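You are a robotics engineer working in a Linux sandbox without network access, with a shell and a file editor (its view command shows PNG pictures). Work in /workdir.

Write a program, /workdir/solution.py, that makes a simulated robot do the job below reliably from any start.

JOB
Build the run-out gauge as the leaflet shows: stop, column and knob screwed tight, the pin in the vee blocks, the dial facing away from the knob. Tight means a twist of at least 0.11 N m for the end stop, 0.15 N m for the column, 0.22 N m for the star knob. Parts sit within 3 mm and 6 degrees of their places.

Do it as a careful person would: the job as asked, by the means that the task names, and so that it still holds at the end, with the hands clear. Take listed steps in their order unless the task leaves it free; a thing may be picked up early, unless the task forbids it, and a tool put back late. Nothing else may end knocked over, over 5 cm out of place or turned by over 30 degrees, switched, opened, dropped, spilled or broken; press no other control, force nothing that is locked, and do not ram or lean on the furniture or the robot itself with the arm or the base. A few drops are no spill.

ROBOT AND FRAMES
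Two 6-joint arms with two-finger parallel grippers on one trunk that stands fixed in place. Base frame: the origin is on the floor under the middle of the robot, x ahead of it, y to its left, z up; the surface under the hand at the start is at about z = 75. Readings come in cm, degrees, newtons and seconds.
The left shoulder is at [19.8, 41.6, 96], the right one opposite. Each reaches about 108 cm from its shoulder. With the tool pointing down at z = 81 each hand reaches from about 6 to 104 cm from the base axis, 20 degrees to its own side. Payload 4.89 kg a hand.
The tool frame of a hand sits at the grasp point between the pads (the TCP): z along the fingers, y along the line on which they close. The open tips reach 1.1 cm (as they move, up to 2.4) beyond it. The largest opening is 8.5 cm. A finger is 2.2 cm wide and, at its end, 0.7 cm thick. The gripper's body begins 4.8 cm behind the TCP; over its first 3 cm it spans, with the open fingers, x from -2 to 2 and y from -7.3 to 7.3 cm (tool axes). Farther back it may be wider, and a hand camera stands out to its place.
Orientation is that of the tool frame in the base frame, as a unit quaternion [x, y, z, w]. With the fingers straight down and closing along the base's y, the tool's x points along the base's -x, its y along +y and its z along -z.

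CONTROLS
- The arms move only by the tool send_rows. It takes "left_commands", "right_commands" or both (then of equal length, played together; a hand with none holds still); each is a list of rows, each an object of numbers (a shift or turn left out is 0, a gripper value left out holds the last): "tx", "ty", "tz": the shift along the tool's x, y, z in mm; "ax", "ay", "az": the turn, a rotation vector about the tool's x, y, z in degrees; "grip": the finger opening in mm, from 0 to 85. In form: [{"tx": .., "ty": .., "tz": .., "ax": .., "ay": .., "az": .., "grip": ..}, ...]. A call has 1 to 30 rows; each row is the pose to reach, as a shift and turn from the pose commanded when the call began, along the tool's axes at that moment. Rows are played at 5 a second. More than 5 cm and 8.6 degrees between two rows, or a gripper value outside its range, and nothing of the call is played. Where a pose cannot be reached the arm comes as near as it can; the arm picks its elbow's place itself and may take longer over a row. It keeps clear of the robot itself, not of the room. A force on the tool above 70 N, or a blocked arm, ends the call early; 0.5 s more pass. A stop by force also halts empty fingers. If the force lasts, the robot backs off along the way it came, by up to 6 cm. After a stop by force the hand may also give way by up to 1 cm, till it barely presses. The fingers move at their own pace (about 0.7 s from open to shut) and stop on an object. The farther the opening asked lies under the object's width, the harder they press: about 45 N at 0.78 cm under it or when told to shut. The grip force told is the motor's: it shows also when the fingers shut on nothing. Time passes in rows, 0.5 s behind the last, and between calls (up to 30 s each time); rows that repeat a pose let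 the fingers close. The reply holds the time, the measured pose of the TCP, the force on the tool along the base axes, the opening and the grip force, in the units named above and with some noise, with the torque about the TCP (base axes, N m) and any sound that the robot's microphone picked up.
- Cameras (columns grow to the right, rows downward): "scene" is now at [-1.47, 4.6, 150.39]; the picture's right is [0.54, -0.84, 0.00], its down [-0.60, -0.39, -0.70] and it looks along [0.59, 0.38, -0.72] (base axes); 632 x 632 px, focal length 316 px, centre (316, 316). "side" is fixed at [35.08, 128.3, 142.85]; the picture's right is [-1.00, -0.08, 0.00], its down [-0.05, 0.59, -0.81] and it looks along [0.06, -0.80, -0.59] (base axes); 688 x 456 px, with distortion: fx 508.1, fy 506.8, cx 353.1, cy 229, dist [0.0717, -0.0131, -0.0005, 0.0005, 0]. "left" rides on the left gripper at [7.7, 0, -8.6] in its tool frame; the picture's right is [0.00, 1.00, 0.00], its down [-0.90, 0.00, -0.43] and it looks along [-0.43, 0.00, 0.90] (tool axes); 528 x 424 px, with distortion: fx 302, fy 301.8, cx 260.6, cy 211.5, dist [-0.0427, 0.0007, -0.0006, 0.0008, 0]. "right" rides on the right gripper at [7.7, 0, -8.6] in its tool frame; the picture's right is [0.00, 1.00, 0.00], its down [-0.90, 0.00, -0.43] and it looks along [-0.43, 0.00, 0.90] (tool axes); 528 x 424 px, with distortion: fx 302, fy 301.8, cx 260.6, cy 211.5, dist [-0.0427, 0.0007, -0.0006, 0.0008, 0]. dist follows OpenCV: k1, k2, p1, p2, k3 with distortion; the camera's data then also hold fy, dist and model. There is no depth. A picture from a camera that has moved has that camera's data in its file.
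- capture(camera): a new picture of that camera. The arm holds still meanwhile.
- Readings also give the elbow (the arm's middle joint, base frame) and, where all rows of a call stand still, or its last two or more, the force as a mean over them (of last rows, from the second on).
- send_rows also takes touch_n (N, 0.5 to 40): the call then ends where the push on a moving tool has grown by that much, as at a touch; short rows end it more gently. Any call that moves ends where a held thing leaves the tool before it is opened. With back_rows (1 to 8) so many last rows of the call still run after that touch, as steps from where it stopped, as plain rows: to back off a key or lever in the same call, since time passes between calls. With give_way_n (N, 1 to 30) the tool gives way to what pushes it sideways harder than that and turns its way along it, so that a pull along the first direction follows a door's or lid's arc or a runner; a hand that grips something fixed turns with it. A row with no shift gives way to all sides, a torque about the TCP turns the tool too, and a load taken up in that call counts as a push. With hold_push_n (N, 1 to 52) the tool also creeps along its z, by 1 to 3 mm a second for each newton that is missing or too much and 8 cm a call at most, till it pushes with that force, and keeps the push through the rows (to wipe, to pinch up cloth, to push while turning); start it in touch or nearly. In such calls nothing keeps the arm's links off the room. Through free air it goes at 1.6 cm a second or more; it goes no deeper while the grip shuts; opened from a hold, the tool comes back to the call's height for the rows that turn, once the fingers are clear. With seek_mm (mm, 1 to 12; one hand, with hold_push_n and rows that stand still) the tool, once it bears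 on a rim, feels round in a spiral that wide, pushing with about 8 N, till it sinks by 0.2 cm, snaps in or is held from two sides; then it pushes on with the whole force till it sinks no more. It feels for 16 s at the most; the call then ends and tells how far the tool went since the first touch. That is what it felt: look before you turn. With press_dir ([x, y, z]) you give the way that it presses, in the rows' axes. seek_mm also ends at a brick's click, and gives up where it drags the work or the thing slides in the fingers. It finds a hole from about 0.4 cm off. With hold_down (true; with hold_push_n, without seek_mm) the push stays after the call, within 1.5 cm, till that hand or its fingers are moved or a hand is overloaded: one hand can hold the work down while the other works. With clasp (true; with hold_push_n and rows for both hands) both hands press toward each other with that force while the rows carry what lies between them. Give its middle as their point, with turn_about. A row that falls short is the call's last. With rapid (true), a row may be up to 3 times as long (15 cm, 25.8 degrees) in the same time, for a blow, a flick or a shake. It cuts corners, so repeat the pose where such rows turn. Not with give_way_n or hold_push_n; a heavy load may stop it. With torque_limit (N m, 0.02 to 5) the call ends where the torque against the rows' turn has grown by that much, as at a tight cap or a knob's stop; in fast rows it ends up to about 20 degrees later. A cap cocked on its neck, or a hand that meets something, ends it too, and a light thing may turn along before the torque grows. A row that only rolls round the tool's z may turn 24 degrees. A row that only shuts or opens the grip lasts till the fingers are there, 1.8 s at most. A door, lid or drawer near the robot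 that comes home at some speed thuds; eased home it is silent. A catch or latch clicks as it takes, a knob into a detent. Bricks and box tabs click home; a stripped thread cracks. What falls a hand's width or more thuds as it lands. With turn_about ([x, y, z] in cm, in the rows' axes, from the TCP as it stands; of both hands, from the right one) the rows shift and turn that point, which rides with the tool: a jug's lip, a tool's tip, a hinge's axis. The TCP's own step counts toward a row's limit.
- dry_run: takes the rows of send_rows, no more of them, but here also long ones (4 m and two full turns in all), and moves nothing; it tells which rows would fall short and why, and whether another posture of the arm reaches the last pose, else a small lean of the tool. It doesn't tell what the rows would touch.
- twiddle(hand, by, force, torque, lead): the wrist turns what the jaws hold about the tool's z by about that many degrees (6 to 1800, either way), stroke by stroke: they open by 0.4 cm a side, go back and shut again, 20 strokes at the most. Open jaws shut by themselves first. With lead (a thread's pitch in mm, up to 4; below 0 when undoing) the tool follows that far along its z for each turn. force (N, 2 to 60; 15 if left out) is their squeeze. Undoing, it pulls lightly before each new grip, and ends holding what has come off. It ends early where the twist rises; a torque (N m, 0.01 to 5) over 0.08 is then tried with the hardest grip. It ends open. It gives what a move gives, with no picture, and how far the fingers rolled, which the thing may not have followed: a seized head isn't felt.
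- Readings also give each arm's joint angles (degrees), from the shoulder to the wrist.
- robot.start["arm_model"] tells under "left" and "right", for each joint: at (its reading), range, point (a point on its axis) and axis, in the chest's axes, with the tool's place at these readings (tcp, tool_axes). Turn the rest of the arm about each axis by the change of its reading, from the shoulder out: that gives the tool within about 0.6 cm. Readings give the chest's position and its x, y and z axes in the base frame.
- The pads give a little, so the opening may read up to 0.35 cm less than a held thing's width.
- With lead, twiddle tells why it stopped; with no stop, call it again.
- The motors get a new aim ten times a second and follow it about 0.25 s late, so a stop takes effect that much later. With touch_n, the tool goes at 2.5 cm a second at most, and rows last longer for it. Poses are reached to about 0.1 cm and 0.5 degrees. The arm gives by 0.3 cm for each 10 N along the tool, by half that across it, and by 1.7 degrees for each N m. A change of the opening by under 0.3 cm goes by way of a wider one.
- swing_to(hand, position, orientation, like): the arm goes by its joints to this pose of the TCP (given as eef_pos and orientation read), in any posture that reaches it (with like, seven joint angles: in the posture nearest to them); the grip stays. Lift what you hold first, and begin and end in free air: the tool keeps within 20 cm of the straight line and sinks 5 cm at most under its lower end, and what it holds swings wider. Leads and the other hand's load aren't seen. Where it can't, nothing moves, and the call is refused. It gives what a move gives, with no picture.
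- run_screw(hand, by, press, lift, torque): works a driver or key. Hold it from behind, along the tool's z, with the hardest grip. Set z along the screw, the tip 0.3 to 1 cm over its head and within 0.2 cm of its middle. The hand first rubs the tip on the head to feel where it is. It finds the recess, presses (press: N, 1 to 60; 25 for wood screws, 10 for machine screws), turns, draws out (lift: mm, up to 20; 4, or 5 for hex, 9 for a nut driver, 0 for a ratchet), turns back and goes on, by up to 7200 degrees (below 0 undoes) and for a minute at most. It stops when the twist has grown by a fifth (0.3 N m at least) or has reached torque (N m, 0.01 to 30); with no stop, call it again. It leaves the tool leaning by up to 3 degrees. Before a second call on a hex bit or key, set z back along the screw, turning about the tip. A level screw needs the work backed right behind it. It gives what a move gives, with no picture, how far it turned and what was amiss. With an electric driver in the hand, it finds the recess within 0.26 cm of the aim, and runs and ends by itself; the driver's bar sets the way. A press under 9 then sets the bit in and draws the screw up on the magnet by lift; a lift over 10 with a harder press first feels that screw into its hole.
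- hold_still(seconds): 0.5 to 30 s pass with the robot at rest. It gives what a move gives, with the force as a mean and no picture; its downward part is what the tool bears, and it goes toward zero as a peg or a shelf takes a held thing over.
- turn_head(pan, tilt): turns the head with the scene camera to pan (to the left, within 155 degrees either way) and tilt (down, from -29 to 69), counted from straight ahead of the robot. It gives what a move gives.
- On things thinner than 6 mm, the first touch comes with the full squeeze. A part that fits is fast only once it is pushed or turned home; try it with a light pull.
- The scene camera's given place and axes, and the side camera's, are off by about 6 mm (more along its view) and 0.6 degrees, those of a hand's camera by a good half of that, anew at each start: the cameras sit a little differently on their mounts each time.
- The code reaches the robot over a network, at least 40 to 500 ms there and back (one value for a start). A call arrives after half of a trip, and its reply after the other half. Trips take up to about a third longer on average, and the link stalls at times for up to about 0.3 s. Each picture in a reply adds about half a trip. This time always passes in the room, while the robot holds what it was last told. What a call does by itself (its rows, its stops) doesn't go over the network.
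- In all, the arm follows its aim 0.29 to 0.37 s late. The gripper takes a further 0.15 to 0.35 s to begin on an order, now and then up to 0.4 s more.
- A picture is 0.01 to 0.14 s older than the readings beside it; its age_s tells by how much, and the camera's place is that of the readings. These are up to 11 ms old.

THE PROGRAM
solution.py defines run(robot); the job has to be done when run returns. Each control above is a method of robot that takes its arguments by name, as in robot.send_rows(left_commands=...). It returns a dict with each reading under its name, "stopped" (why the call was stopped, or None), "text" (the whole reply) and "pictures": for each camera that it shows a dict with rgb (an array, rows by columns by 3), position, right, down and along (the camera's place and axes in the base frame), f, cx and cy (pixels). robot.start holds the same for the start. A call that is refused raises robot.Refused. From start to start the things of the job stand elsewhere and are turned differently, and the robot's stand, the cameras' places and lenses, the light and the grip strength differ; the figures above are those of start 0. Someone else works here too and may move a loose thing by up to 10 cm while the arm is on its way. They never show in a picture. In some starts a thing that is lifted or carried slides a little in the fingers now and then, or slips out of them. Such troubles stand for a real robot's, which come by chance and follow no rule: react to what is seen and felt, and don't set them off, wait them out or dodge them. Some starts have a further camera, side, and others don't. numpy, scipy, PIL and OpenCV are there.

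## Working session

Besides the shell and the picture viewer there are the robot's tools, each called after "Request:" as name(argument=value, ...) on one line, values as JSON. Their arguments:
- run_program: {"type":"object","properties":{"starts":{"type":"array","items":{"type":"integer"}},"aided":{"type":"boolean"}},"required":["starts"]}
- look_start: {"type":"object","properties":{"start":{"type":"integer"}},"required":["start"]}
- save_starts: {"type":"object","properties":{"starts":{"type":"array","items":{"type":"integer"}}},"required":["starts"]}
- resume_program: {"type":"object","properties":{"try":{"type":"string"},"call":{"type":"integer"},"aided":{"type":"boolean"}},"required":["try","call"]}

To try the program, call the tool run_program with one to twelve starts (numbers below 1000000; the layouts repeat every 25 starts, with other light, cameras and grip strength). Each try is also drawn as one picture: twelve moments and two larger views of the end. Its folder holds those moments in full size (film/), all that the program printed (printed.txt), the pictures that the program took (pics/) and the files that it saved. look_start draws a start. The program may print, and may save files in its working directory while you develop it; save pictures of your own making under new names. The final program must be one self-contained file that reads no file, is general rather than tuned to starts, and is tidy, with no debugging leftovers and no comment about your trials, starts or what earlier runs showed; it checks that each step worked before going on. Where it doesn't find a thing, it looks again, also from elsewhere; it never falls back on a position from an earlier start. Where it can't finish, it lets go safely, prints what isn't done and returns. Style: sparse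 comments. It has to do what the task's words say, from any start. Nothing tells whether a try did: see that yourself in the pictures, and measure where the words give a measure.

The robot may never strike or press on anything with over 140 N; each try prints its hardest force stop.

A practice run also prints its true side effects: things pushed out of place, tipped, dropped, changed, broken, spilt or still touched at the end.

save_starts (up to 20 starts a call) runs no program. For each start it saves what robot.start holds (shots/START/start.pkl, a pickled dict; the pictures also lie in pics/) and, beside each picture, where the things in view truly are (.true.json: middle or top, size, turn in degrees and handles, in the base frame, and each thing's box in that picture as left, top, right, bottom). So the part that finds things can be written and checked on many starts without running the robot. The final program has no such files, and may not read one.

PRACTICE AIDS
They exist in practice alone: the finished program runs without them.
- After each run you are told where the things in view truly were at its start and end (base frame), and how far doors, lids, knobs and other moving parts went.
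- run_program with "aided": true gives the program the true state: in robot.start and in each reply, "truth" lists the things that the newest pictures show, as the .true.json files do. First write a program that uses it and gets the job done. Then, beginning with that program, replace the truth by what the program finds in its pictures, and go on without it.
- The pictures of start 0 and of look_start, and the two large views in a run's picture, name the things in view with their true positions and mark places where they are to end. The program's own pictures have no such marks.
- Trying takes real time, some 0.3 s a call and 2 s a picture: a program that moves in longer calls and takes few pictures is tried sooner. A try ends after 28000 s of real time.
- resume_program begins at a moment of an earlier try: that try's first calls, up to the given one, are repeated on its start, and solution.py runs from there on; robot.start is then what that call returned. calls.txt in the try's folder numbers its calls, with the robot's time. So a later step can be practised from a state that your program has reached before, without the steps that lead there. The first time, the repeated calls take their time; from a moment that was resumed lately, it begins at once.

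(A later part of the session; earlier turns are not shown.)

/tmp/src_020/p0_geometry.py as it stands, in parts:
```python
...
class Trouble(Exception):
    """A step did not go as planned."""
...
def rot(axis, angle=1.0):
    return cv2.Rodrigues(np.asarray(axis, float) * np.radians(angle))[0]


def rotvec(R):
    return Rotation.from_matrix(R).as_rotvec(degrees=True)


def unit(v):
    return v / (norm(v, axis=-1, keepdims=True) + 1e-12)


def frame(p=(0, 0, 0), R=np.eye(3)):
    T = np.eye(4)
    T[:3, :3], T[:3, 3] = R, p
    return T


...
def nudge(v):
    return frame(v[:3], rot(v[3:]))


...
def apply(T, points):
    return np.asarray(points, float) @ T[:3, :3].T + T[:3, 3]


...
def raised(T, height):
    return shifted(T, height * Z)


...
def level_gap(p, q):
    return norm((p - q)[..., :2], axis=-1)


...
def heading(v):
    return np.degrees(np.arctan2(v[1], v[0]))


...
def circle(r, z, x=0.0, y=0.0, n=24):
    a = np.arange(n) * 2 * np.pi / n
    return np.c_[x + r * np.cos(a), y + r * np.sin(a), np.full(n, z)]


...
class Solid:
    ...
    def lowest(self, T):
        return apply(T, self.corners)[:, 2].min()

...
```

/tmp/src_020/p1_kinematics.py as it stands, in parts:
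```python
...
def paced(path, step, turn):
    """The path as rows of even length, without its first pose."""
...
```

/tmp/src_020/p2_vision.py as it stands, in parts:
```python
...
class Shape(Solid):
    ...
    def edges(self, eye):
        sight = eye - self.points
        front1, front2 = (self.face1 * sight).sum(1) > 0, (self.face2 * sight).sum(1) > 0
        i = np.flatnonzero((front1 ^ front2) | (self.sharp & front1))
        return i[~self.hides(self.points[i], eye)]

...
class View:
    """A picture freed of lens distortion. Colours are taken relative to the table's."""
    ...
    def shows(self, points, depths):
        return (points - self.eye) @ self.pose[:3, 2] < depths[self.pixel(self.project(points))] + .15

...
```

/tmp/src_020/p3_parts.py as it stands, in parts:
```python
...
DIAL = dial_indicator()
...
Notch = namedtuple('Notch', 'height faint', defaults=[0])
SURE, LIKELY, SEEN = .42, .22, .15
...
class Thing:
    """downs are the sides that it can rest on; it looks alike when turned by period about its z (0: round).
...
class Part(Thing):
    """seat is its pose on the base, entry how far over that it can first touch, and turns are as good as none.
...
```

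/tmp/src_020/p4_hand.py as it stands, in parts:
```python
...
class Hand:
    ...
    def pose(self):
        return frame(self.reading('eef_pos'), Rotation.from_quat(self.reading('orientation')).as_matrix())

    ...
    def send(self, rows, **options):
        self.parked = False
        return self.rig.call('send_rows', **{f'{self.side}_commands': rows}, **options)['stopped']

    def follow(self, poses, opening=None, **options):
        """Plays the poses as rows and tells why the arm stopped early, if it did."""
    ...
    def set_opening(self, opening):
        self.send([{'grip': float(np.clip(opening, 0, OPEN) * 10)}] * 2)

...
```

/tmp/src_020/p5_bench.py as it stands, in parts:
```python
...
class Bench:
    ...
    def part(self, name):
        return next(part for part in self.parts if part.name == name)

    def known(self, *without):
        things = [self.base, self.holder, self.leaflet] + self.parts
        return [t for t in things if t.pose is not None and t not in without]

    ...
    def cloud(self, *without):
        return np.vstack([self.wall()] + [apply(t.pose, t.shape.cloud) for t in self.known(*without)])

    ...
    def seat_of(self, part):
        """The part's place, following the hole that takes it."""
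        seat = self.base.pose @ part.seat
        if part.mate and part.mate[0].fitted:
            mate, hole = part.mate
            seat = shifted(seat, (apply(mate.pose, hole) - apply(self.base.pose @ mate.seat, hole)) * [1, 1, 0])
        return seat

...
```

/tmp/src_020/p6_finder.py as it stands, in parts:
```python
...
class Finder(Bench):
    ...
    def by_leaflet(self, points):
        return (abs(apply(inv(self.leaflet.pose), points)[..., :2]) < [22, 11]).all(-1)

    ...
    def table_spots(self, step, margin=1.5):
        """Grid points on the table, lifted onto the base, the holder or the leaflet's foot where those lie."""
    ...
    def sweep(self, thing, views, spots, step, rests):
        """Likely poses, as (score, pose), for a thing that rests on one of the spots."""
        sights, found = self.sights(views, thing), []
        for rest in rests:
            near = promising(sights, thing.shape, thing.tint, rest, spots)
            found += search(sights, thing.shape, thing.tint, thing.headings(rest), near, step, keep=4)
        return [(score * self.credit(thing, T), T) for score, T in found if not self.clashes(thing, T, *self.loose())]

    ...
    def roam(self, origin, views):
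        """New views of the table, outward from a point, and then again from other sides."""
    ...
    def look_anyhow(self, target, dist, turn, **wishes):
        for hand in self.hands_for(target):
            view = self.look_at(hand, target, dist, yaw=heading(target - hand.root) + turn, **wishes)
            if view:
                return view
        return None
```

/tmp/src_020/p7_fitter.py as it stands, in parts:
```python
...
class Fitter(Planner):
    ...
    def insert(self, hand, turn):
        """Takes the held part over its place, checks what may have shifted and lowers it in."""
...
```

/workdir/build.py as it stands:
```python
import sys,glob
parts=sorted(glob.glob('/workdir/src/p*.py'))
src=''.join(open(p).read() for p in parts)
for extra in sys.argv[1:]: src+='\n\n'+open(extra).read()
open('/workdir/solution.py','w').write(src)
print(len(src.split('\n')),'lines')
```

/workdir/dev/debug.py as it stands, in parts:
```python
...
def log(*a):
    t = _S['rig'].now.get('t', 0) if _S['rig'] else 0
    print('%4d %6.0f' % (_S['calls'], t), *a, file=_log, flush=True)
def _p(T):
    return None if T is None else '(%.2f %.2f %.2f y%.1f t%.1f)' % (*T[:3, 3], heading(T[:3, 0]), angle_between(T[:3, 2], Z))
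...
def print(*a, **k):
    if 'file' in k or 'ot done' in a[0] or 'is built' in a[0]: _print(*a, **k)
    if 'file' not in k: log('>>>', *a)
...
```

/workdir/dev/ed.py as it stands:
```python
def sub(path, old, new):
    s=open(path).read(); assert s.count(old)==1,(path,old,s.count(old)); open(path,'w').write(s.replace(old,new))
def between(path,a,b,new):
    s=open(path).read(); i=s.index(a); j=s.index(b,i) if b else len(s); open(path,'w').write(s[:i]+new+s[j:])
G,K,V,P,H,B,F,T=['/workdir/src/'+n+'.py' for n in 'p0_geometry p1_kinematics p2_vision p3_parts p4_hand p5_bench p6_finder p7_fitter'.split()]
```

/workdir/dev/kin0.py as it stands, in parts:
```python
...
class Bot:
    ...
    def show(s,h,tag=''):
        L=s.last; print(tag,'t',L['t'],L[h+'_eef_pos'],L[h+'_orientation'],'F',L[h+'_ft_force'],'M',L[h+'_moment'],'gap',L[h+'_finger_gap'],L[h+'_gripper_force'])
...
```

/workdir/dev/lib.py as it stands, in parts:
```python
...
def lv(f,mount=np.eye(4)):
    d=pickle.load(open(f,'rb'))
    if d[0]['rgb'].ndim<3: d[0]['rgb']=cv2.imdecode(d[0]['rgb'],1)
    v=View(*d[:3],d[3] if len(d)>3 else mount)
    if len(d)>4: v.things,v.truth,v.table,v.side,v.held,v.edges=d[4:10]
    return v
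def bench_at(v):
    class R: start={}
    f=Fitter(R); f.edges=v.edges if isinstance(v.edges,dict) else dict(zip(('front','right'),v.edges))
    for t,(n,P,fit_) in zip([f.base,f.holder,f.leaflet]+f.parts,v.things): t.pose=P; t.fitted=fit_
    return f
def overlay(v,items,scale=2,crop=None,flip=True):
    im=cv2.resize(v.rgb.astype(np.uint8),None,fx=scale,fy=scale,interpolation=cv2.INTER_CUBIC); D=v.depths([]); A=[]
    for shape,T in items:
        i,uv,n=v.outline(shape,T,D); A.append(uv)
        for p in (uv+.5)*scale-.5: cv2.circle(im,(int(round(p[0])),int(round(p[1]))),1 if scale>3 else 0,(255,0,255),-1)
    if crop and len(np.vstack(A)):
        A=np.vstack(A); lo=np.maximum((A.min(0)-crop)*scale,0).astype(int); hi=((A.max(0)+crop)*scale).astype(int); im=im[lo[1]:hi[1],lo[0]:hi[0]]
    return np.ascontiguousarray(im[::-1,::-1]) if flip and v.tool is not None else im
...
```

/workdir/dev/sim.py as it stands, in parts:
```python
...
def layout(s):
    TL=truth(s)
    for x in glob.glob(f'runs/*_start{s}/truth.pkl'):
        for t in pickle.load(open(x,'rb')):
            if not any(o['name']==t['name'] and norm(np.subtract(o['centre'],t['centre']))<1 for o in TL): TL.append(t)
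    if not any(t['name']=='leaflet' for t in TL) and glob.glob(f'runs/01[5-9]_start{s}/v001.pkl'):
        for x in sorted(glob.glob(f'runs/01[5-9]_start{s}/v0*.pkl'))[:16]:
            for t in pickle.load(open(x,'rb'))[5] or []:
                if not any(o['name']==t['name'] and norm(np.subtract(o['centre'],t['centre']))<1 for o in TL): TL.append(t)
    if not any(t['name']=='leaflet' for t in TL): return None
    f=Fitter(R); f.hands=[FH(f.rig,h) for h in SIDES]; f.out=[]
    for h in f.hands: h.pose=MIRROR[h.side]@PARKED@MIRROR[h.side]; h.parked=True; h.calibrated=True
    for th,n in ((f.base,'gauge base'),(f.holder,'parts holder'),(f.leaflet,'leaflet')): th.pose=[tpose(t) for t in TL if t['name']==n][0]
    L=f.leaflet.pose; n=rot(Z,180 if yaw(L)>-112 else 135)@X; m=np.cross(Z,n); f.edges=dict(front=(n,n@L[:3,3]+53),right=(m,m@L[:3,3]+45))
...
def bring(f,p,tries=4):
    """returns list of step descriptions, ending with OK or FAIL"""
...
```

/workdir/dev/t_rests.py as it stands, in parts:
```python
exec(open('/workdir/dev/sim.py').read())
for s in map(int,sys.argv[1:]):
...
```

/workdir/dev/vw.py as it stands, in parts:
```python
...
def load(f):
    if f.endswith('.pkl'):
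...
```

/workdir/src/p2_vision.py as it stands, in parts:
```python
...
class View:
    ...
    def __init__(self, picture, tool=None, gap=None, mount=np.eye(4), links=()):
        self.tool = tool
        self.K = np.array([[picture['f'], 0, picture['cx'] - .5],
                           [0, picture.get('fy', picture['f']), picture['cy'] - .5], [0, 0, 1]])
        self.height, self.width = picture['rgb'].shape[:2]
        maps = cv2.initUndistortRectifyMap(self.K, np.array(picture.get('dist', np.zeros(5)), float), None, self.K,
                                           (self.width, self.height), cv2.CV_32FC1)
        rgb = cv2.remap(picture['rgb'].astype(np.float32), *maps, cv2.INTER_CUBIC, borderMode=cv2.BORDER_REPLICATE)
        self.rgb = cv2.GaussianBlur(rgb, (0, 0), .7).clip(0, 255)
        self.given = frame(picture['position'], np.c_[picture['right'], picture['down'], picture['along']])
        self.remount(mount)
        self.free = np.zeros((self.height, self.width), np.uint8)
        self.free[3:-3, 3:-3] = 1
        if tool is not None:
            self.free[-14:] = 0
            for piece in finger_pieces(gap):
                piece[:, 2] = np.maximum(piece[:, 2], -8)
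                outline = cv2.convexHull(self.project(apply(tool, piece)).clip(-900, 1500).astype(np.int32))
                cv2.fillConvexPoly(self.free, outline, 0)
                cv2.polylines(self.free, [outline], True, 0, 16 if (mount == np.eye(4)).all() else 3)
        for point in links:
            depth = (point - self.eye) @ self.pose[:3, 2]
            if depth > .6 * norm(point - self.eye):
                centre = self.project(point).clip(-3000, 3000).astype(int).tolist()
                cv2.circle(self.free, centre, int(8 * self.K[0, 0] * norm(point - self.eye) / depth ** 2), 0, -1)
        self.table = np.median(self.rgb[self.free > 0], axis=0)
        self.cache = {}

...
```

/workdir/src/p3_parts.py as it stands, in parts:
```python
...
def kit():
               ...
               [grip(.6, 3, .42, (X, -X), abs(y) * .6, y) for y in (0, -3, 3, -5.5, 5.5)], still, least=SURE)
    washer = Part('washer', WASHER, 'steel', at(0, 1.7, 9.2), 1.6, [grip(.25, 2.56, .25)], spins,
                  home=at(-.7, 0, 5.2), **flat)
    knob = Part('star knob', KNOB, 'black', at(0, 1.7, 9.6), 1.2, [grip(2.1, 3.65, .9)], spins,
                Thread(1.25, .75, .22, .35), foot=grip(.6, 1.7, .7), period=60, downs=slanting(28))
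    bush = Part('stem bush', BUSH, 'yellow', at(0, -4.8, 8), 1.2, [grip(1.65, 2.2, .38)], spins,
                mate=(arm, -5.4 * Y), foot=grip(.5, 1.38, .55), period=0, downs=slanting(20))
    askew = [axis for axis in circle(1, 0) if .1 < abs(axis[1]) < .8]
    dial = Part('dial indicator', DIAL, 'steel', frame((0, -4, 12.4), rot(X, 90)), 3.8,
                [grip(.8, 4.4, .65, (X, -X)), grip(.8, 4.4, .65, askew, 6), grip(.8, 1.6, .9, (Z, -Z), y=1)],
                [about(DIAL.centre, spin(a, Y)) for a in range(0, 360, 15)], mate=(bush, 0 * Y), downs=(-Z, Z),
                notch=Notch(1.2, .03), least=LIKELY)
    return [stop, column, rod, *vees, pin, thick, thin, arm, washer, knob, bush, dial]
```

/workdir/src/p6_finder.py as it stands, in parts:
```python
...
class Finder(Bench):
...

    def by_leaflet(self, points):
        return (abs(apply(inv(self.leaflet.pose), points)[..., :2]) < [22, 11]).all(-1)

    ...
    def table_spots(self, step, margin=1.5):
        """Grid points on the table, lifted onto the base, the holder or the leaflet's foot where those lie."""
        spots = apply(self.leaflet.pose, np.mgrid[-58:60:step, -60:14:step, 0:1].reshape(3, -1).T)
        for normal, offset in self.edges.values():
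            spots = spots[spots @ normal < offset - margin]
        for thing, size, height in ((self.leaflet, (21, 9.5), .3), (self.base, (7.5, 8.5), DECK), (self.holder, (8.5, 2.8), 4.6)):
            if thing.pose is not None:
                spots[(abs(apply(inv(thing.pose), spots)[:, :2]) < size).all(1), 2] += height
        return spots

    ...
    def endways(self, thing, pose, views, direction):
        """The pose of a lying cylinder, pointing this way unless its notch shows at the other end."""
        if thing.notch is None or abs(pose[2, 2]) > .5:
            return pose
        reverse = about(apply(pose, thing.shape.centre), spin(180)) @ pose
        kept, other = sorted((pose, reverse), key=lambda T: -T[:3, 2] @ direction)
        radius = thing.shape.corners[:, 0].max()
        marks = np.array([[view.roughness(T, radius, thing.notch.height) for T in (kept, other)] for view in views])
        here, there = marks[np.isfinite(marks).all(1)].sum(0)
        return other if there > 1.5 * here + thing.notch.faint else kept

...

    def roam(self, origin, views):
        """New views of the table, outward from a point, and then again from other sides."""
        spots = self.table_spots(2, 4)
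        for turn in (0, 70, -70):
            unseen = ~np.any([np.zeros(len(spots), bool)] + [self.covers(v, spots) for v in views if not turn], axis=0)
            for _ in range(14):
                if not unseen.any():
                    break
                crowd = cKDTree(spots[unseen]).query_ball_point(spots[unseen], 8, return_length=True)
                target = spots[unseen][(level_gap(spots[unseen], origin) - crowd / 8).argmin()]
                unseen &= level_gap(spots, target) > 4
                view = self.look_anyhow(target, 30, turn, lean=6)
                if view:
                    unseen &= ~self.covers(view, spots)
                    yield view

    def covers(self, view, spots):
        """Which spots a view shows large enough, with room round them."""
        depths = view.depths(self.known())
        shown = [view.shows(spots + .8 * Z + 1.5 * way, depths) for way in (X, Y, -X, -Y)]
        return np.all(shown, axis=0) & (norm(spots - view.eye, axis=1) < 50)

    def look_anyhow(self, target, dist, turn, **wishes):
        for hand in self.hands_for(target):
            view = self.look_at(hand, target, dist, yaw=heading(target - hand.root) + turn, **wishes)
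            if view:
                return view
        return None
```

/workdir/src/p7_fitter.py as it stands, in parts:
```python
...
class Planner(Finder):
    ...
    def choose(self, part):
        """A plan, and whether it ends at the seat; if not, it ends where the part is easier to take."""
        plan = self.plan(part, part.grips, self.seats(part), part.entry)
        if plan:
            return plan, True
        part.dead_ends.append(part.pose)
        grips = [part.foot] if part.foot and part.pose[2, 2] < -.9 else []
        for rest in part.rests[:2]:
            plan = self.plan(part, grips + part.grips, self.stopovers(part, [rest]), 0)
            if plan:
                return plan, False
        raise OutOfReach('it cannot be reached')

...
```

```bash
cd /workdir && python3 - <<'EOF'
import sys; sys.path.insert(0,'dev')
from ed import *
s=open(F).read()
a=s.index('    def roam(self'); b=s.index('    def look_anyhow(')
s=s[:a]+'''    def roam(self, origin, views):
        """New views, outward from a point: of what has not been shown yet, from changing sides, and then of all again."""
        spots = self.table_spots(2, 3)
        spots = spots[cKDTree(self.cloud()).query(spots + 1.5 * Z)[0] > 1.1]
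        unseen = ~np.any([np.zeros(len(spots), bool)] + [self.covers(view, spots) for view in views], axis=0)
        for turn in (0, 70, -70, 35):
            left = unseen | (turn == 35)
            for _ in range(14):
                if not left.any():
                    break
                crowd = cKDTree(spots[left]).query_ball_point(spots[left], 8, return_length=True)
                target = spots[left][(level_gap(spots[left], origin) - crowd / 3).argmin()]
                left &= level_gap(spots, target) > 7
                view = self.look_anyhow(target, 30, turn, lean=6)
                if view:
                    hidden = ~self.covers(view, spots)
                    left, unseen = left & hidden, unseen & hidden
                    yield view

    def covers(self, view, spots):
        """Which spots a view shows large enough, with room round them."""
        depths = view.depths(self.known())
        shown = [view.shows(spots + Z + 1.3 * way, depths) for way in (X, Y, -X, -Y)]
        return (np.sum(shown, axis=0) > 2) & (norm(spots - view.eye, axis=1) < 50)

'''+s[b:]
s=s.replace('''        for normal, offset in self.edges.values():
            spots = spots[spots @ normal < offset - margin]
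        for thing''','''        spots = spots[~self.by_leaflet(spots, 13.5)]
        for normal, offset in self.edges.values():
            spots = spots[spots @ normal < offset - margin]
        for thing''')
s=s.replace('''    def by_leaflet(self, points):
        return (abs(apply(inv(self.leaflet.pose), points)[..., :2]) < [22, 11]).all(-1)''','''    def by_leaflet(self, points, half_width=22):
        return (abs(apply(inv(self.leaflet.pose), points)[..., :2]) < [half_width, 10.5]).all(-1)''')
open(F,'w').write(s)
EOF
cat > dev/t_roam.py <<'EOF'
exec(open('/workdir/dev/sim.py').read())
import matplotlib; matplotlib.use('Agg'); import matplotlib.pyplot as plt
d=pickle.load(open('runs/020_start8/v030.pkl','rb')); d[0]['rgb']=cv2.imdecode(d[0]['rgb'],1)
C=inv(d[1])@frame(d[0]['position'],np.c_[d[0]['right'],d[0]['down'],d[0]['along']])
fig,ax=plt.subplots(1,len(sys.argv)-1,figsize=(7*(len(sys.argv)-1),6),squeeze=False)
for a,s in zip(ax[0],map(int,sys.argv[1:])):
    f=layout(s); t0=time.time()
    def look(h):
        P=h.pose@C; return View(dict(d[0],position=P[:3,3],right=P[:3,0],down=P[:3,1],along=P[:3,2]),h.pose,8.5,nudge([.01]*6))
    f.look=look
    dial=f.parts[-1]; c=apply(dial.pose,DIAL.centre); dial.pose=None; L=inv(f.leaflet.pose)
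    spots=f.table_spots(2,3); first=np.full(len(spots),99); out=[]
    for k,v in enumerate(f.roam(apply(f.leaflet.pose,[0,-22,0]),[])):
        cov=f.covers(v,spots); first[cov]=np.minimum(first[cov],k); e=apply(L,v.eye); a.text(*e[:2],str(k),color='r')
        if f.covers(v,c[None]-.8*Z)[0]: out.append(k)
    print(s,'views',k+1,'dial covered in',out,'%.0fs'%(time.time()-t0))
    q=apply(L,spots); a.scatter(q[:,0],q[:,1],c=np.minimum(first,25),s=25,marker='s'); a.set_aspect(1)
plt.tight_layout(); plt.savefig('pics/roam.png',dpi=70)
EOF
python3 -c "import matplotlib" && python3 dev/t_roam.py 8 2
```

```text
Traceback (most recent call last):
  File "<string>", line 1, in <module>
    import matplotlib
ModuleNotFoundError: No module named 'matplotlib'
```

```bash
cd /workdir && cat > dev/t_roam.py <<'EOF'
exec(open('/workdir/dev/sim.py').read())
d=pickle.load(open('runs/020_start8/v030.pkl','rb')); d[0]['rgb']=cv2.imdecode(d[0]['rgb'],1)
C=inv(d[1])@frame(d[0]['position'],np.c_[d[0]['right'],d[0]['down'],d[0]['along']]); ims=[]
for s in map(int,sys.argv[1:]):
    f=layout(s); t0=time.time(); im=np.zeros((400,650,3),np.uint8); px=lambda q:(int(325+5*q[0]),int(90-5*q[1]))
    def look(h):
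        P=h.pose@C; return View(dict(d[0],position=P[:3,3],right=P[:3,0],down=P[:3,1],along=P[:3,2]),h.pose,8.5,nudge([.01]*6))
    f.look=look
    dial=f.parts[-1]; c=apply(dial.pose,DIAL.centre); dial.pose=None; L=inv(f.leaflet.pose)
    spots=f.table_spots(2,3); first=np.full(len(spots),99); out=[]; E=[]
    for k,v in enumerate(f.roam(apply(f.leaflet.pose,[0,-22,0]),[])):
        cov=f.covers(v,spots); first[cov]=np.minimum(first[cov],k); E.append(apply(L,v.eye))
        if f.covers(v,c[None]-.8*Z)[0]: out.append(k)
    print(s,'views',k+1,'dial covered in',out,'%.0fs'%(time.time()-t0))
    for q,n in zip(apply(L,spots),first): cv2.circle(im,px(q),4,(0,0,255) if n==99 else (int(min(255,n*10)),int(max(0,200-n*8)),0),-1)
    for k,e in enumerate(E): cv2.putText(im,str(k),px(e),0,.4,(255,255,255),1)
    ims.append(im)
cv2.imwrite('pics/roam.png',np.hstack(ims))
EOF
python3 dev/t_roam.py 8 2
```

```text
8 views 32 dial covered in [5, 8, 25] 30s
2 views 31 dial covered in [0, 1, 2, 6, 7, 8, 18, 19, 24, 25] 46s
```

View /workdir/pics/roam.png

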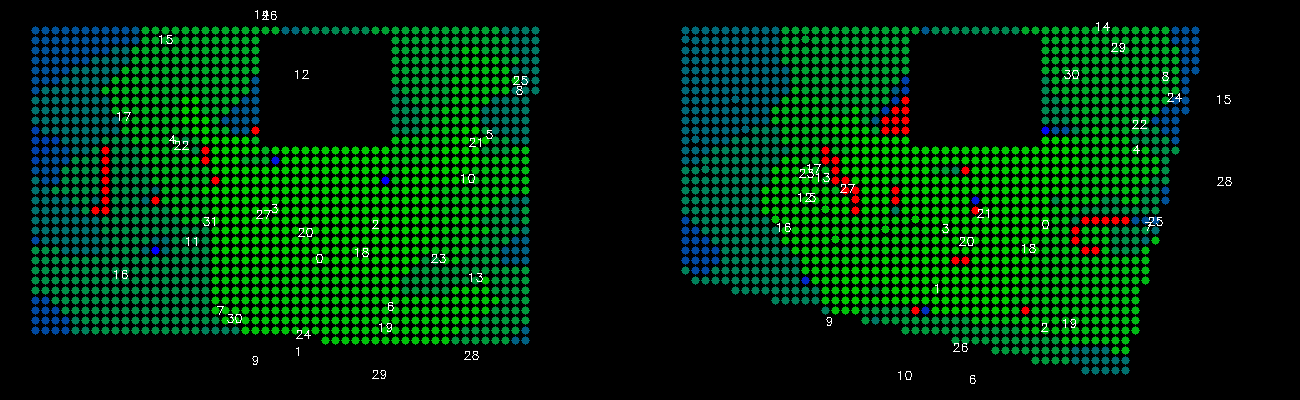

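```bash
cd /workdir && python3 - <<'EOF'
import sys; sys.path.insert(0,'dev')
from ed import *
sub(P,"mate=(bush, 0 * Y), downs=(-Z, Z),\n                notch=Notch(1.2, .03), least=LIKELY)","mate=(bush, 0 * Y),\n                downs=(-Z, Z, rot(Z, -19) @ X, rot(Z, 19) @ -X), notch=Notch(1.2, .03), least=LIKELY)")
sub(F,"if thing.notch is None or abs(pose[2, 2]) > .5:","if thing.notch is None or abs(pose[2, 2]) > .5 or (thing.shape is DIAL and pose[2, 1] < .9):")
sub(T,"for rest in part.rests[:2]:\n            plan","for rest in part.rests:\n            plan")
EOF
cat > /tmp/q.py <<'EOF'
exec(open('/workdir/dev/sim.py').read())
vs=[lv(f'runs/020_start10/v{n:03d}.pkl') for n in (75,76,77)]
f=bench_at(vs[1]); d=f.parts[-1]; d.pose=None
for r in d.rests: print(r[2], DIAL.lowest(r))
sp=f.table_spots(.35); sp=sp[level_gap(sp,np.array([55,20,75]))<11.5]
for lean in (0,4,7):
  for dz in (0,-.08):
    d2=Thing('d',DIAL,'steel',downs=[rot(Z,-19*s)@rot(s*Y,lean)@(s*X) for s in (1,-1)])
    R=sorted(f.sweep(d,vs[1:],sp,.35,[raised(r,dz) for r in d2.rests]),key=lambda r:-r[0])[:3]
    print(lean,dz,[('%.2f'%a,np.round(apply(b,DIAL.centre),2).tolist(),round(heading(b[:3,2]))) for a,b in R])
R=sorted(f.sweep(d,vs[:1],f.table_spots(.5),.5,d.rests),key=lambda r:-r[0])[:3]; print([('%.2f'%a,np.round(apply(b,DIAL.centre),2).tolist(),round(heading(b[:3,2]))) for a,b in R])
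R=sorted(f.sweep(d,vs[1:],sp,.35,d.rests),key=lambda r:-r[0]); T=R[0][1]
cv2.imwrite('pics/show.png',np.hstack([cv2.resize(overlay(v,[(DIAL,T)],4,12),(400,400)) for v in vs])[...,::-1])
g=layout(10)
for p in g.parts: p.pose=g.seat_of(p)
g.parts[-1].pose=T; print(bring(g,g.parts[-1]))
EOF
python3 /tmp/q.py
```

```text
[0. 0. 1. 0.] 0.0
[ 0.   0.  -1.   1.6] 0.0
[-0.95  0.33  0.    2.21] 0.0
[0.95 0.33 0.   2.21] 0.0
0 0 [('0.28', [55.06, 20.04, 77.21], -109), ('0.21', [55.05, 20.0, 77.21], 70), ('0.18', [54.6, 18.95, 77.21], 62)]
0 -0.08 [('0.28', [55.09, 20.01, 77.13], -108), ('0.20', [54.6, 18.93, 77.13], 62), ('0.19', [55.06, 19.96, 77.13], 70)]
4 0 [('0.30', [55.01, 19.87, 77.2], -109), ('0.24', [55.03, 19.85, 77.2], -111), ('0.23', [54.66, 19.06, 77.2], 65)]
4 -0.08 [('0.31', [55.04, 19.87, 77.12], -109), ('0.24', [55.04, 19.84, 77.12], -111), ('0.23', [54.67, 19.03, 77.12], 65)]
7 0 [('0.35', [54.99, 19.82, 77.19], -110), ('0.26', [54.98, 19.82, 77.19], -111), ('0.22', [54.71, 19.14, 77.19], 67)]
7 -0.08 [('0.35', [55.02, 19.82, 77.11], -111), ('0.26', [55.02, 19.82, 77.11], -110), ('0.23', [54.72, 19.12, 77.11], 67)]
[('0.26', [54.77, 19.79, 77.21], -122), ('0.26', [55.15, 20.05, 75.8], -20), ('0.25', [54.89, 20.06, 77.21], -110)]Traceback (most recent call last):
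  File "/tmp/q.py", line 15, in <module>
    for p in g.parts: p.pose=g.seat_of(p)
             ^^^^^^^
AttributeError: 'NoneType' object has no attribute 'parts'
```

View /workdir/pics/show.png

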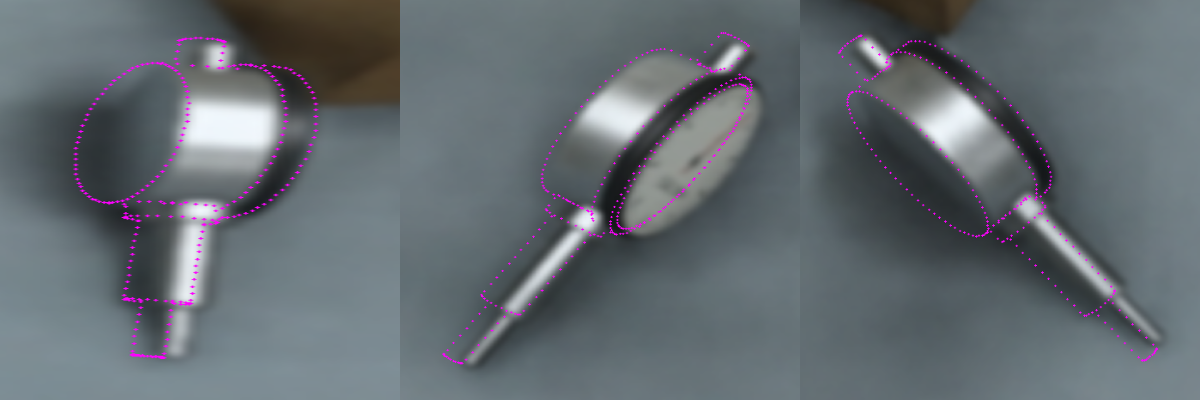

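```bash
cd /workdir && sed -i "s/runs\/01\[5-9\]_start/runs\/0[12][0-9]_start/g" dev/sim.py && sed -i -e 's/for lean in (0,4,7)/for lean in (7,9,11,13)/; s/for dz in (0,-.08)/for dz in (0,)/' /tmp/q.py && python3 - <<'EOF'
import sys; sys.path.insert(0,'dev')
from ed import *
sub(P,"downs=(-Z, Z, rot(Z, -19) @ X, rot(Z, 19) @ -X), notch","downs=(-Z, Z, *on_rim), notch")
sub(P,"    dial = Part(","    on_rim = [unit(np.array([side, -.34, -.14])) for side in (1, -1)]\n    dial = Part(")
EOF
python3 /tmp/q.py
```

```text
[0. 0. 1. 0.] 0.0
[ 0.   0.  -1.   1.6] 0.0
[-0.94  0.32  0.13  2.06] 0.0
[0.94 0.32 0.13 2.06] 0.0
7 0 [('0.37', [54.99, 19.82, 77.19], -110), ('0.22', [54.71, 19.13, 77.19], 69), ('0.18', [55.22, 20.71, 77.19], 82)]
9 0 [('0.36', [54.98, 19.78, 77.18], -111), ('0.25', [54.73, 19.19, 77.18], 68), ('0.21', [54.97, 19.75, 77.18], -112)]
11 0 [('0.28', [54.96, 19.67, 77.17], -113), ('0.24', [54.78, 19.28, 77.17], 70), ('0.20', [55.2, 20.58, 77.17], 83)]
13 0 [('0.28', [55.04, 19.93, 77.17], -111), ('0.21', [54.82, 19.36, 77.17], 72), ('0.20', [55.2, 20.71, 77.17], 84)]
[('0.26', [54.99, 19.86, 77.17], -111), ('0.26', [55.15, 20.05, 75.8], -20), ('0.25', [54.1, 20.21, 77.17], -121)]Traceback (most recent call last):
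  File "/tmp/q.py", line 14, in <module>
    g=layout(10)
  File "<string>", line 16, in layout
  File "/workdir/src/p6_finder.py", line 16, in __init__
    super().__init__(robot)
    ~~~~~~~~~~~~~~~~^^^^^^^
  File "/workdir/src/p5_bench.py", line 13, in __init__
    self.rig = Rig(robot)
               ~~~^^^^^^^
  File "/workdir/src/p4_hand.py", line 9, in __init__
    self.robot, self.now = robot, robot.start
                                  ^^^^^^^^^^^
AttributeError: 'list' object has no attribute 'start'. Did you mean: 'sort'?
```

```bash
cd /workdir && sed -i 's/^R=sorted/RR=sorted/; s/in R\])$/in RR])/; s/T=R\[0\]/T=RR[0]/; s/    R=sorted/    RR=sorted/' /tmp/q.py && python3 /tmp/q.py | tail -1; for d in runs/01[3-7]_start* runs/020_start*; do n=$(grep -c "  took" $d/log.txt); grep -B3 -E ">>> With.*(left the tool|held right)" $d/log.txt | grep -E "took|left the tool|held right|lowered|load" | grep -v ">>> With.*left the tool" | cut -c1-150 | sed "s|^|$(basename $d) |"; done; echo; cat runs/01[3-7]_start*/log.txt runs/020*/log.txt | grep -c "  took"
```

```text
['r g2 31>41', 'OK']
013_start0   80    209   took end stop gap 2.03 F [ 0.1 -0.6  0.5] grip 45.6
013_start0   82    214     send_rows {} | row 12 (left): the held thing left the tool | pos [41.04, 60.15, 84.67] F [0.3, 0.0, -1.1] M [-0.08, -0.03, -0.02] gap 
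013_start0  100    245   took end stop gap 1.97 F [1.2 0.9 1.1] grip 44.9
013_start0  104    254 >>> With the end stop: it is no longer held right.
014_start2  175    487     send_rows {} | row 4 (left): the held thing left the tool | pos [78.03, 4.17, 86.15] F [0.3, -0.2, -0.3] M [-0.02, 0.04, 0.0] gap 0.01
014_start2  507   1654   took gauge arm gap 3.00 F [-0.2 -0.6 -0.3] grip 24.6
014_start2  509   1660     send_rows {} | row 9 (right): the held thing left the tool | pos [56.43, 8.73, 84.25] F [0.4, 0.9, -0.1] M [-0.01, 0.0, -0.01] gap 0.0
017_start3  373    996   took washer gap 2.48 F [0.3 0.6 0. ] grip 40.2
017_start3  375   1002     send_rows {} | row 14 (right): the held thing left the tool | pos [76.13, -3.99, 90.28] F [0.5, -0.1, 0.3] M [0.02, 0.01, 0.04] gap 0.
020_start10  392   1186   took dial indicator gap 4.35 F [ 0.8 -0.2  0.5] grip 31.0
020_start10  394   1194     send_rows {} | row 22 (left): the held thing left the tool | pos [55.53, 34.33, 88.77] F [1.0, -0.5, -0.4] M [0.06, 0.04, -0.07] gap 0
020_start2  112    379   took column gap 2.40 F [ 0.8 -0.3  0.1] grip 24.8
020_start2  114    383     send_rows {} | row 7 (left): the held thing left the tool | pos [68.82, 15.68, 84.7] F [1.1, 0.5, -0.3] M [0.02, 0.09, 0.01] gap 0.01
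020_start8  266    988   took column gap 2.37 F [ 0.4 -0.2 -0.7] grip 41.6
020_start8  270    994 >>> With the column: it is no longer held right.

391
```

```bash
cd /workdir && for d in 013_start0 014_start2 017_start3 020_start2 020_start8; do echo "== $d"; grep -A40 -B6 -E ">>> With.*(left the tool|held right)" runs/$d/log.txt | grep -E "plan |left the tool \||inspect|>>>" | cut -c1-170 | head -9; done
```

```text
== 013_start0
  76    201   plan left grip 0 tilt 0 (30.94 68.83 79.60 y-130.5 t180.0) seat (48.85 43.39 77.52 y-25.1 t0.0)
  82    214     send_rows {} | row 12 (left): the held thing left the tool | pos [41.04, 60.15, 84.67] F [0.3, 0.0, -1.1] M [-0.08, -0.03, -0.02] gap 0.03
  82    214 >>> With the end stop: stopped in row 12 (left hand): the held thing left the tool; the commanded pose is now the measured one.
  89    223   inspect end stop [41.04 60.15 84.67] True (37.90 61.64 76.00 y-50.0 t90.0)
  89    223   plan left grip 0 tilt 0 (35.91 64.02 77.52 y130.0 t180.0) STOPOVER (55.90 61.75 76.00 y30.0 t90.0)
  92    229   plan left grip 0 tilt 45 (37.79 61.81 77.60 y129.7 t135.0) seat (48.85 43.39 77.52 y109.9 t0.0)
  95    235   plan left grip 0 tilt 45 (37.85 61.81 77.60 y130.0 t135.0) seat (48.85 43.39 77.52 y109.9 t0.0)
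 104    254 >>> With the end stop: it is no longer held right.
 105    255     send_rows {} | row 1 (left): the held thing left the tool | pos [48.3, 44.95, 84.98] F [0.4, 0.3, -0.5] M [-0.01, 0.01, 0.01] gap 0.0
== 014_start2
 175    487     send_rows {} | row 4 (left): the held thing left the tool | pos [78.03, 4.17, 86.15] F [0.3, -0.2, -0.3] M [-0.02, 0.04, 0.0] gap 0.01
 175    487 >>> With the end stop: stopped in row 4 (left hand): the held thing left the tool; the commanded pose is now the measured one.
 182    501   inspect end stop [78.03  4.17 86.15] True (77.92 4.09 77.74 y66.2 t0.0)
 195    636 >>> The end stop is in place.
 195    636   plan left grip 0 tilt 0 (60.18 22.49 78.99 y177.5 t180.0) seat (73.52 10.01 77.34 y19.9 t0.0)
 198    642   plan left grip 0 tilt 0 (60.33 22.26 78.99 y-179.8 t180.0) seat (73.52 10.01 77.34 y79.9 t0.0)
 499   1631   plan right grip 0 tilt 0 (42.72 3.96 77.52 y-119.4 t180.0) seat (74.46 9.55 82.93 y65.0 t0.0)
 509   1660     send_rows {} | row 9 (right): the held thing left the tool | pos [56.43, 8.73, 84.25] F [0.4, 0.9, -0.1] M [-0.01, 0.0, -0.01] gap 0.0
 509   1660 >>> With the gauge arm: stopped in row 9 (right hand): the held thing left the tool; the commanded pose is now the measured one.
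== 017_start3
 365    982   plan right grip 0 tilt 0 (66.21 -30.56 82.58 y158.2 t180.0) seat (76.11 -2.97 84.16 y-98.1 t0.0)
 375   1002     send_rows {} | row 14 (right): the held thing left the tool | pos [76.13, -3.99, 90.28] F [0.5, -0.1, 0.3] M [0.02, 0.01, 0.04] gap 0.01
 375   1002 >>> With the washer: stopped in row 14 (right hand): the held thing left the tool; the commanded pose is now the measured one.
 382   1013   inspect washer [76.13 -3.99 90.28] True (77.39 -8.64 77.50 y-1.3 t0.0)
 382   1013   plan right grip 0 tilt 0 (77.39 -8.64 79.88 y133.7 t180.0) seat (76.11 -2.97 84.16 y51.9 t0.0)
 385   1020   plan right grip 0 tilt 0 (77.35 -8.61 79.88 y134.7 t180.0) seat (76.11 -2.97 84.16 y51.9 t0.0)
 407   1060 >>> The washer is in place.
 407   1060   plan right grip 0 tilt 0 (54.33 -9.94 78.48 y-160.0 t180.0) seat (76.11 -2.97 84.56 y51.9 t0.0)
 410   1064   plan right grip 0 tilt 0 (54.29 -9.96 78.48 y-160.2 t180.0) seat (76.11 -2.97 84.56 y51.9 t0.0)
== 020_start2
 107    368   plan left grip 0 tilt 0 (60.44 22.29 78.99 y179.7 t180.0) seat (73.52 10.03 77.54 y79.6 t0.0)
 114    383     send_rows {} | row 7 (left): the held thing left the tool | pos [68.82, 15.68, 84.7] F [1.1, 0.5, -0.3] M [0.02, 0.09, 0.01] gap 0.01
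 114    383 >>> With the column: stopped in row 7 (left hand): the held thing left the tool; the commanded pose is now the measured one.
 121    394   inspect column [68.82 15.68 84.7 ] True (61.82 20.94 75.00 y30.4 t0.0)
 121    394   plan left grip 0 tilt 0 (61.82 20.94 78.99 y120.4 t180.0) seat (73.52 10.03 77.54 y64.6 t0.0)
 124    406   plan left grip 0 tilt 0 (61.83 20.93 78.99 y120.5 t180.0) seat (73.52 10.03 77.54 y64.6 t0.0)
 144    557 >>> The column is in place.
 144    557   plan left grip 0 tilt 0 (55.76 -15.01 84.32 y146.1 t180.0) seat (69.63 11.87 76.34 y-100.4 t0.0)
 147    562   plan left grip 0 tilt 0 (55.84 -14.95 84.32 y148.8 t180.0) seat (69.63 11.87 76.34 y-100.4 t0.0)
== 020_start8
 261    977   plan left grip 0 tilt 0 (62.24 60.45 78.99 y-175.6 t180.0) seat (51.88 45.57 77.53 y48.1 t0.0)
 270    994 >>> With the column: it is no longer held right.
 273    998 >>> Setting down the column: it is no longer held right.
 282   1013   inspect column [47.17 27.21 80.76] True (47.24 27.30 75.00 y29.5 t0.0)
 282   1013   plan left grip 0 tilt 0 (47.24 27.30 78.99 y119.5 t180.0) seat (51.88 45.57 77.53 y108.1 t0.0)
 285   1023   plan left grip 0 tilt 0 (47.24 27.31 78.99 y119.4 t180.0) seat (51.88 45.57 77.53 y108.1 t0.0)
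 316   1188 >>> The column is in place.
 316   1188   plan left grip 0 tilt 0 (52.27 14.84 84.32 y-177.8 t180.0) seat (47.59 45.34 76.33 y-56.9 t0.0)
 319   1193   plan left grip 0 tilt 0 (52.30 14.78 84.32 y168.6 t180.0) seat (47.59 45.34 76.33 y-56.9 t0.0)
```

```bash
cd /workdir && cat > dev/stress.py <<'EOF'
# dev only: lets carried parts fall now and then
import random
_dropped = set()
_drive = Bench.drive
def _drive_drop(self, hand, way, opening=None):
    part = hand.part
    if part and part.name not in _dropped and len(_dropped) < 4 and random.random() < .27:
        poses = [T for stretch in way for T in paced(stretch, 2.4, 6) + [stretch[-1]]]
        if len(poses) > 7:
            _dropped.add(part.name)
            k = random.randrange(1, len(poses) - 2)
            part_ = poses[:k + 5]
            first = max(0, len(part_) - 20)
            if first: hand.follow(part_[:first])
            start, rows = hand.pose, []
            for j, T in enumerate(part_[first:], first):
                step = inv(start) @ T
                row = dict(zip(('tx', 'ty', 'tz', 'ax', 'ay', 'az'), np.r_[step[:3, 3] * 10, rotvec(step[:3, :3])].tolist()))
                rows.append(dict(row, grip=float(hand.gap * 10 + 10)) if j >= k else row)
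            hand.send(rows)
            hand.set_opening(0)
            log('>>> INJECTED drop', part.name, _p(poses[k]))
            raise Trouble('the held thing left the tool')
    return _drive(self, hand, way, opening)
Bench.drive = _drive_drop
EOF
python3 build.py dev/debug.py dev/stress.py; cat dev/end.py
```

```text
2102 lines
# offsets of the parts from their seats, from the truth of the last views
exec(open('/workdir/dev/lib.py').read())
for d in sorted(glob.glob(f'/workdir/runs/{sys.argv[1]}_start*')):
    fs=sorted(glob.glob(d+'/v*.pkl'))[-4:]; TL={}
    for x in fs:
        for t in pickle.load(open(x,'rb'))[5] or []:
            k=t['name']
            if k in TL and norm(np.subtract(TL[k]['centre'],t['centre']))>2 and 'vee' in k: k+='2'
            TL[k]=t
    if 'gauge base' not in TL: continue
    v=lv(fs[-1]); B=v.things[0][1]; Bt=tpose(TL['gauge base']); out=['base err %s %.1f'%((Bt[:2,3]-B[:2,3]),wrap(yaw(Bt)-yaw(B)))]
    for k,t in TL.items():
        if k in('gauge base','leaflet','parts holder'): continue
        p=apply(inv(B),t['centre'])
        if norm(p[:2])<10: out.append('%s %.2f %.2f %.1f y%.0f t%.0f'%(k.split()[-1],*p,wrap(t['yaw']-yaw(B)),t['tilt']))
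    print(d[-10:],' | '.join(out))
```

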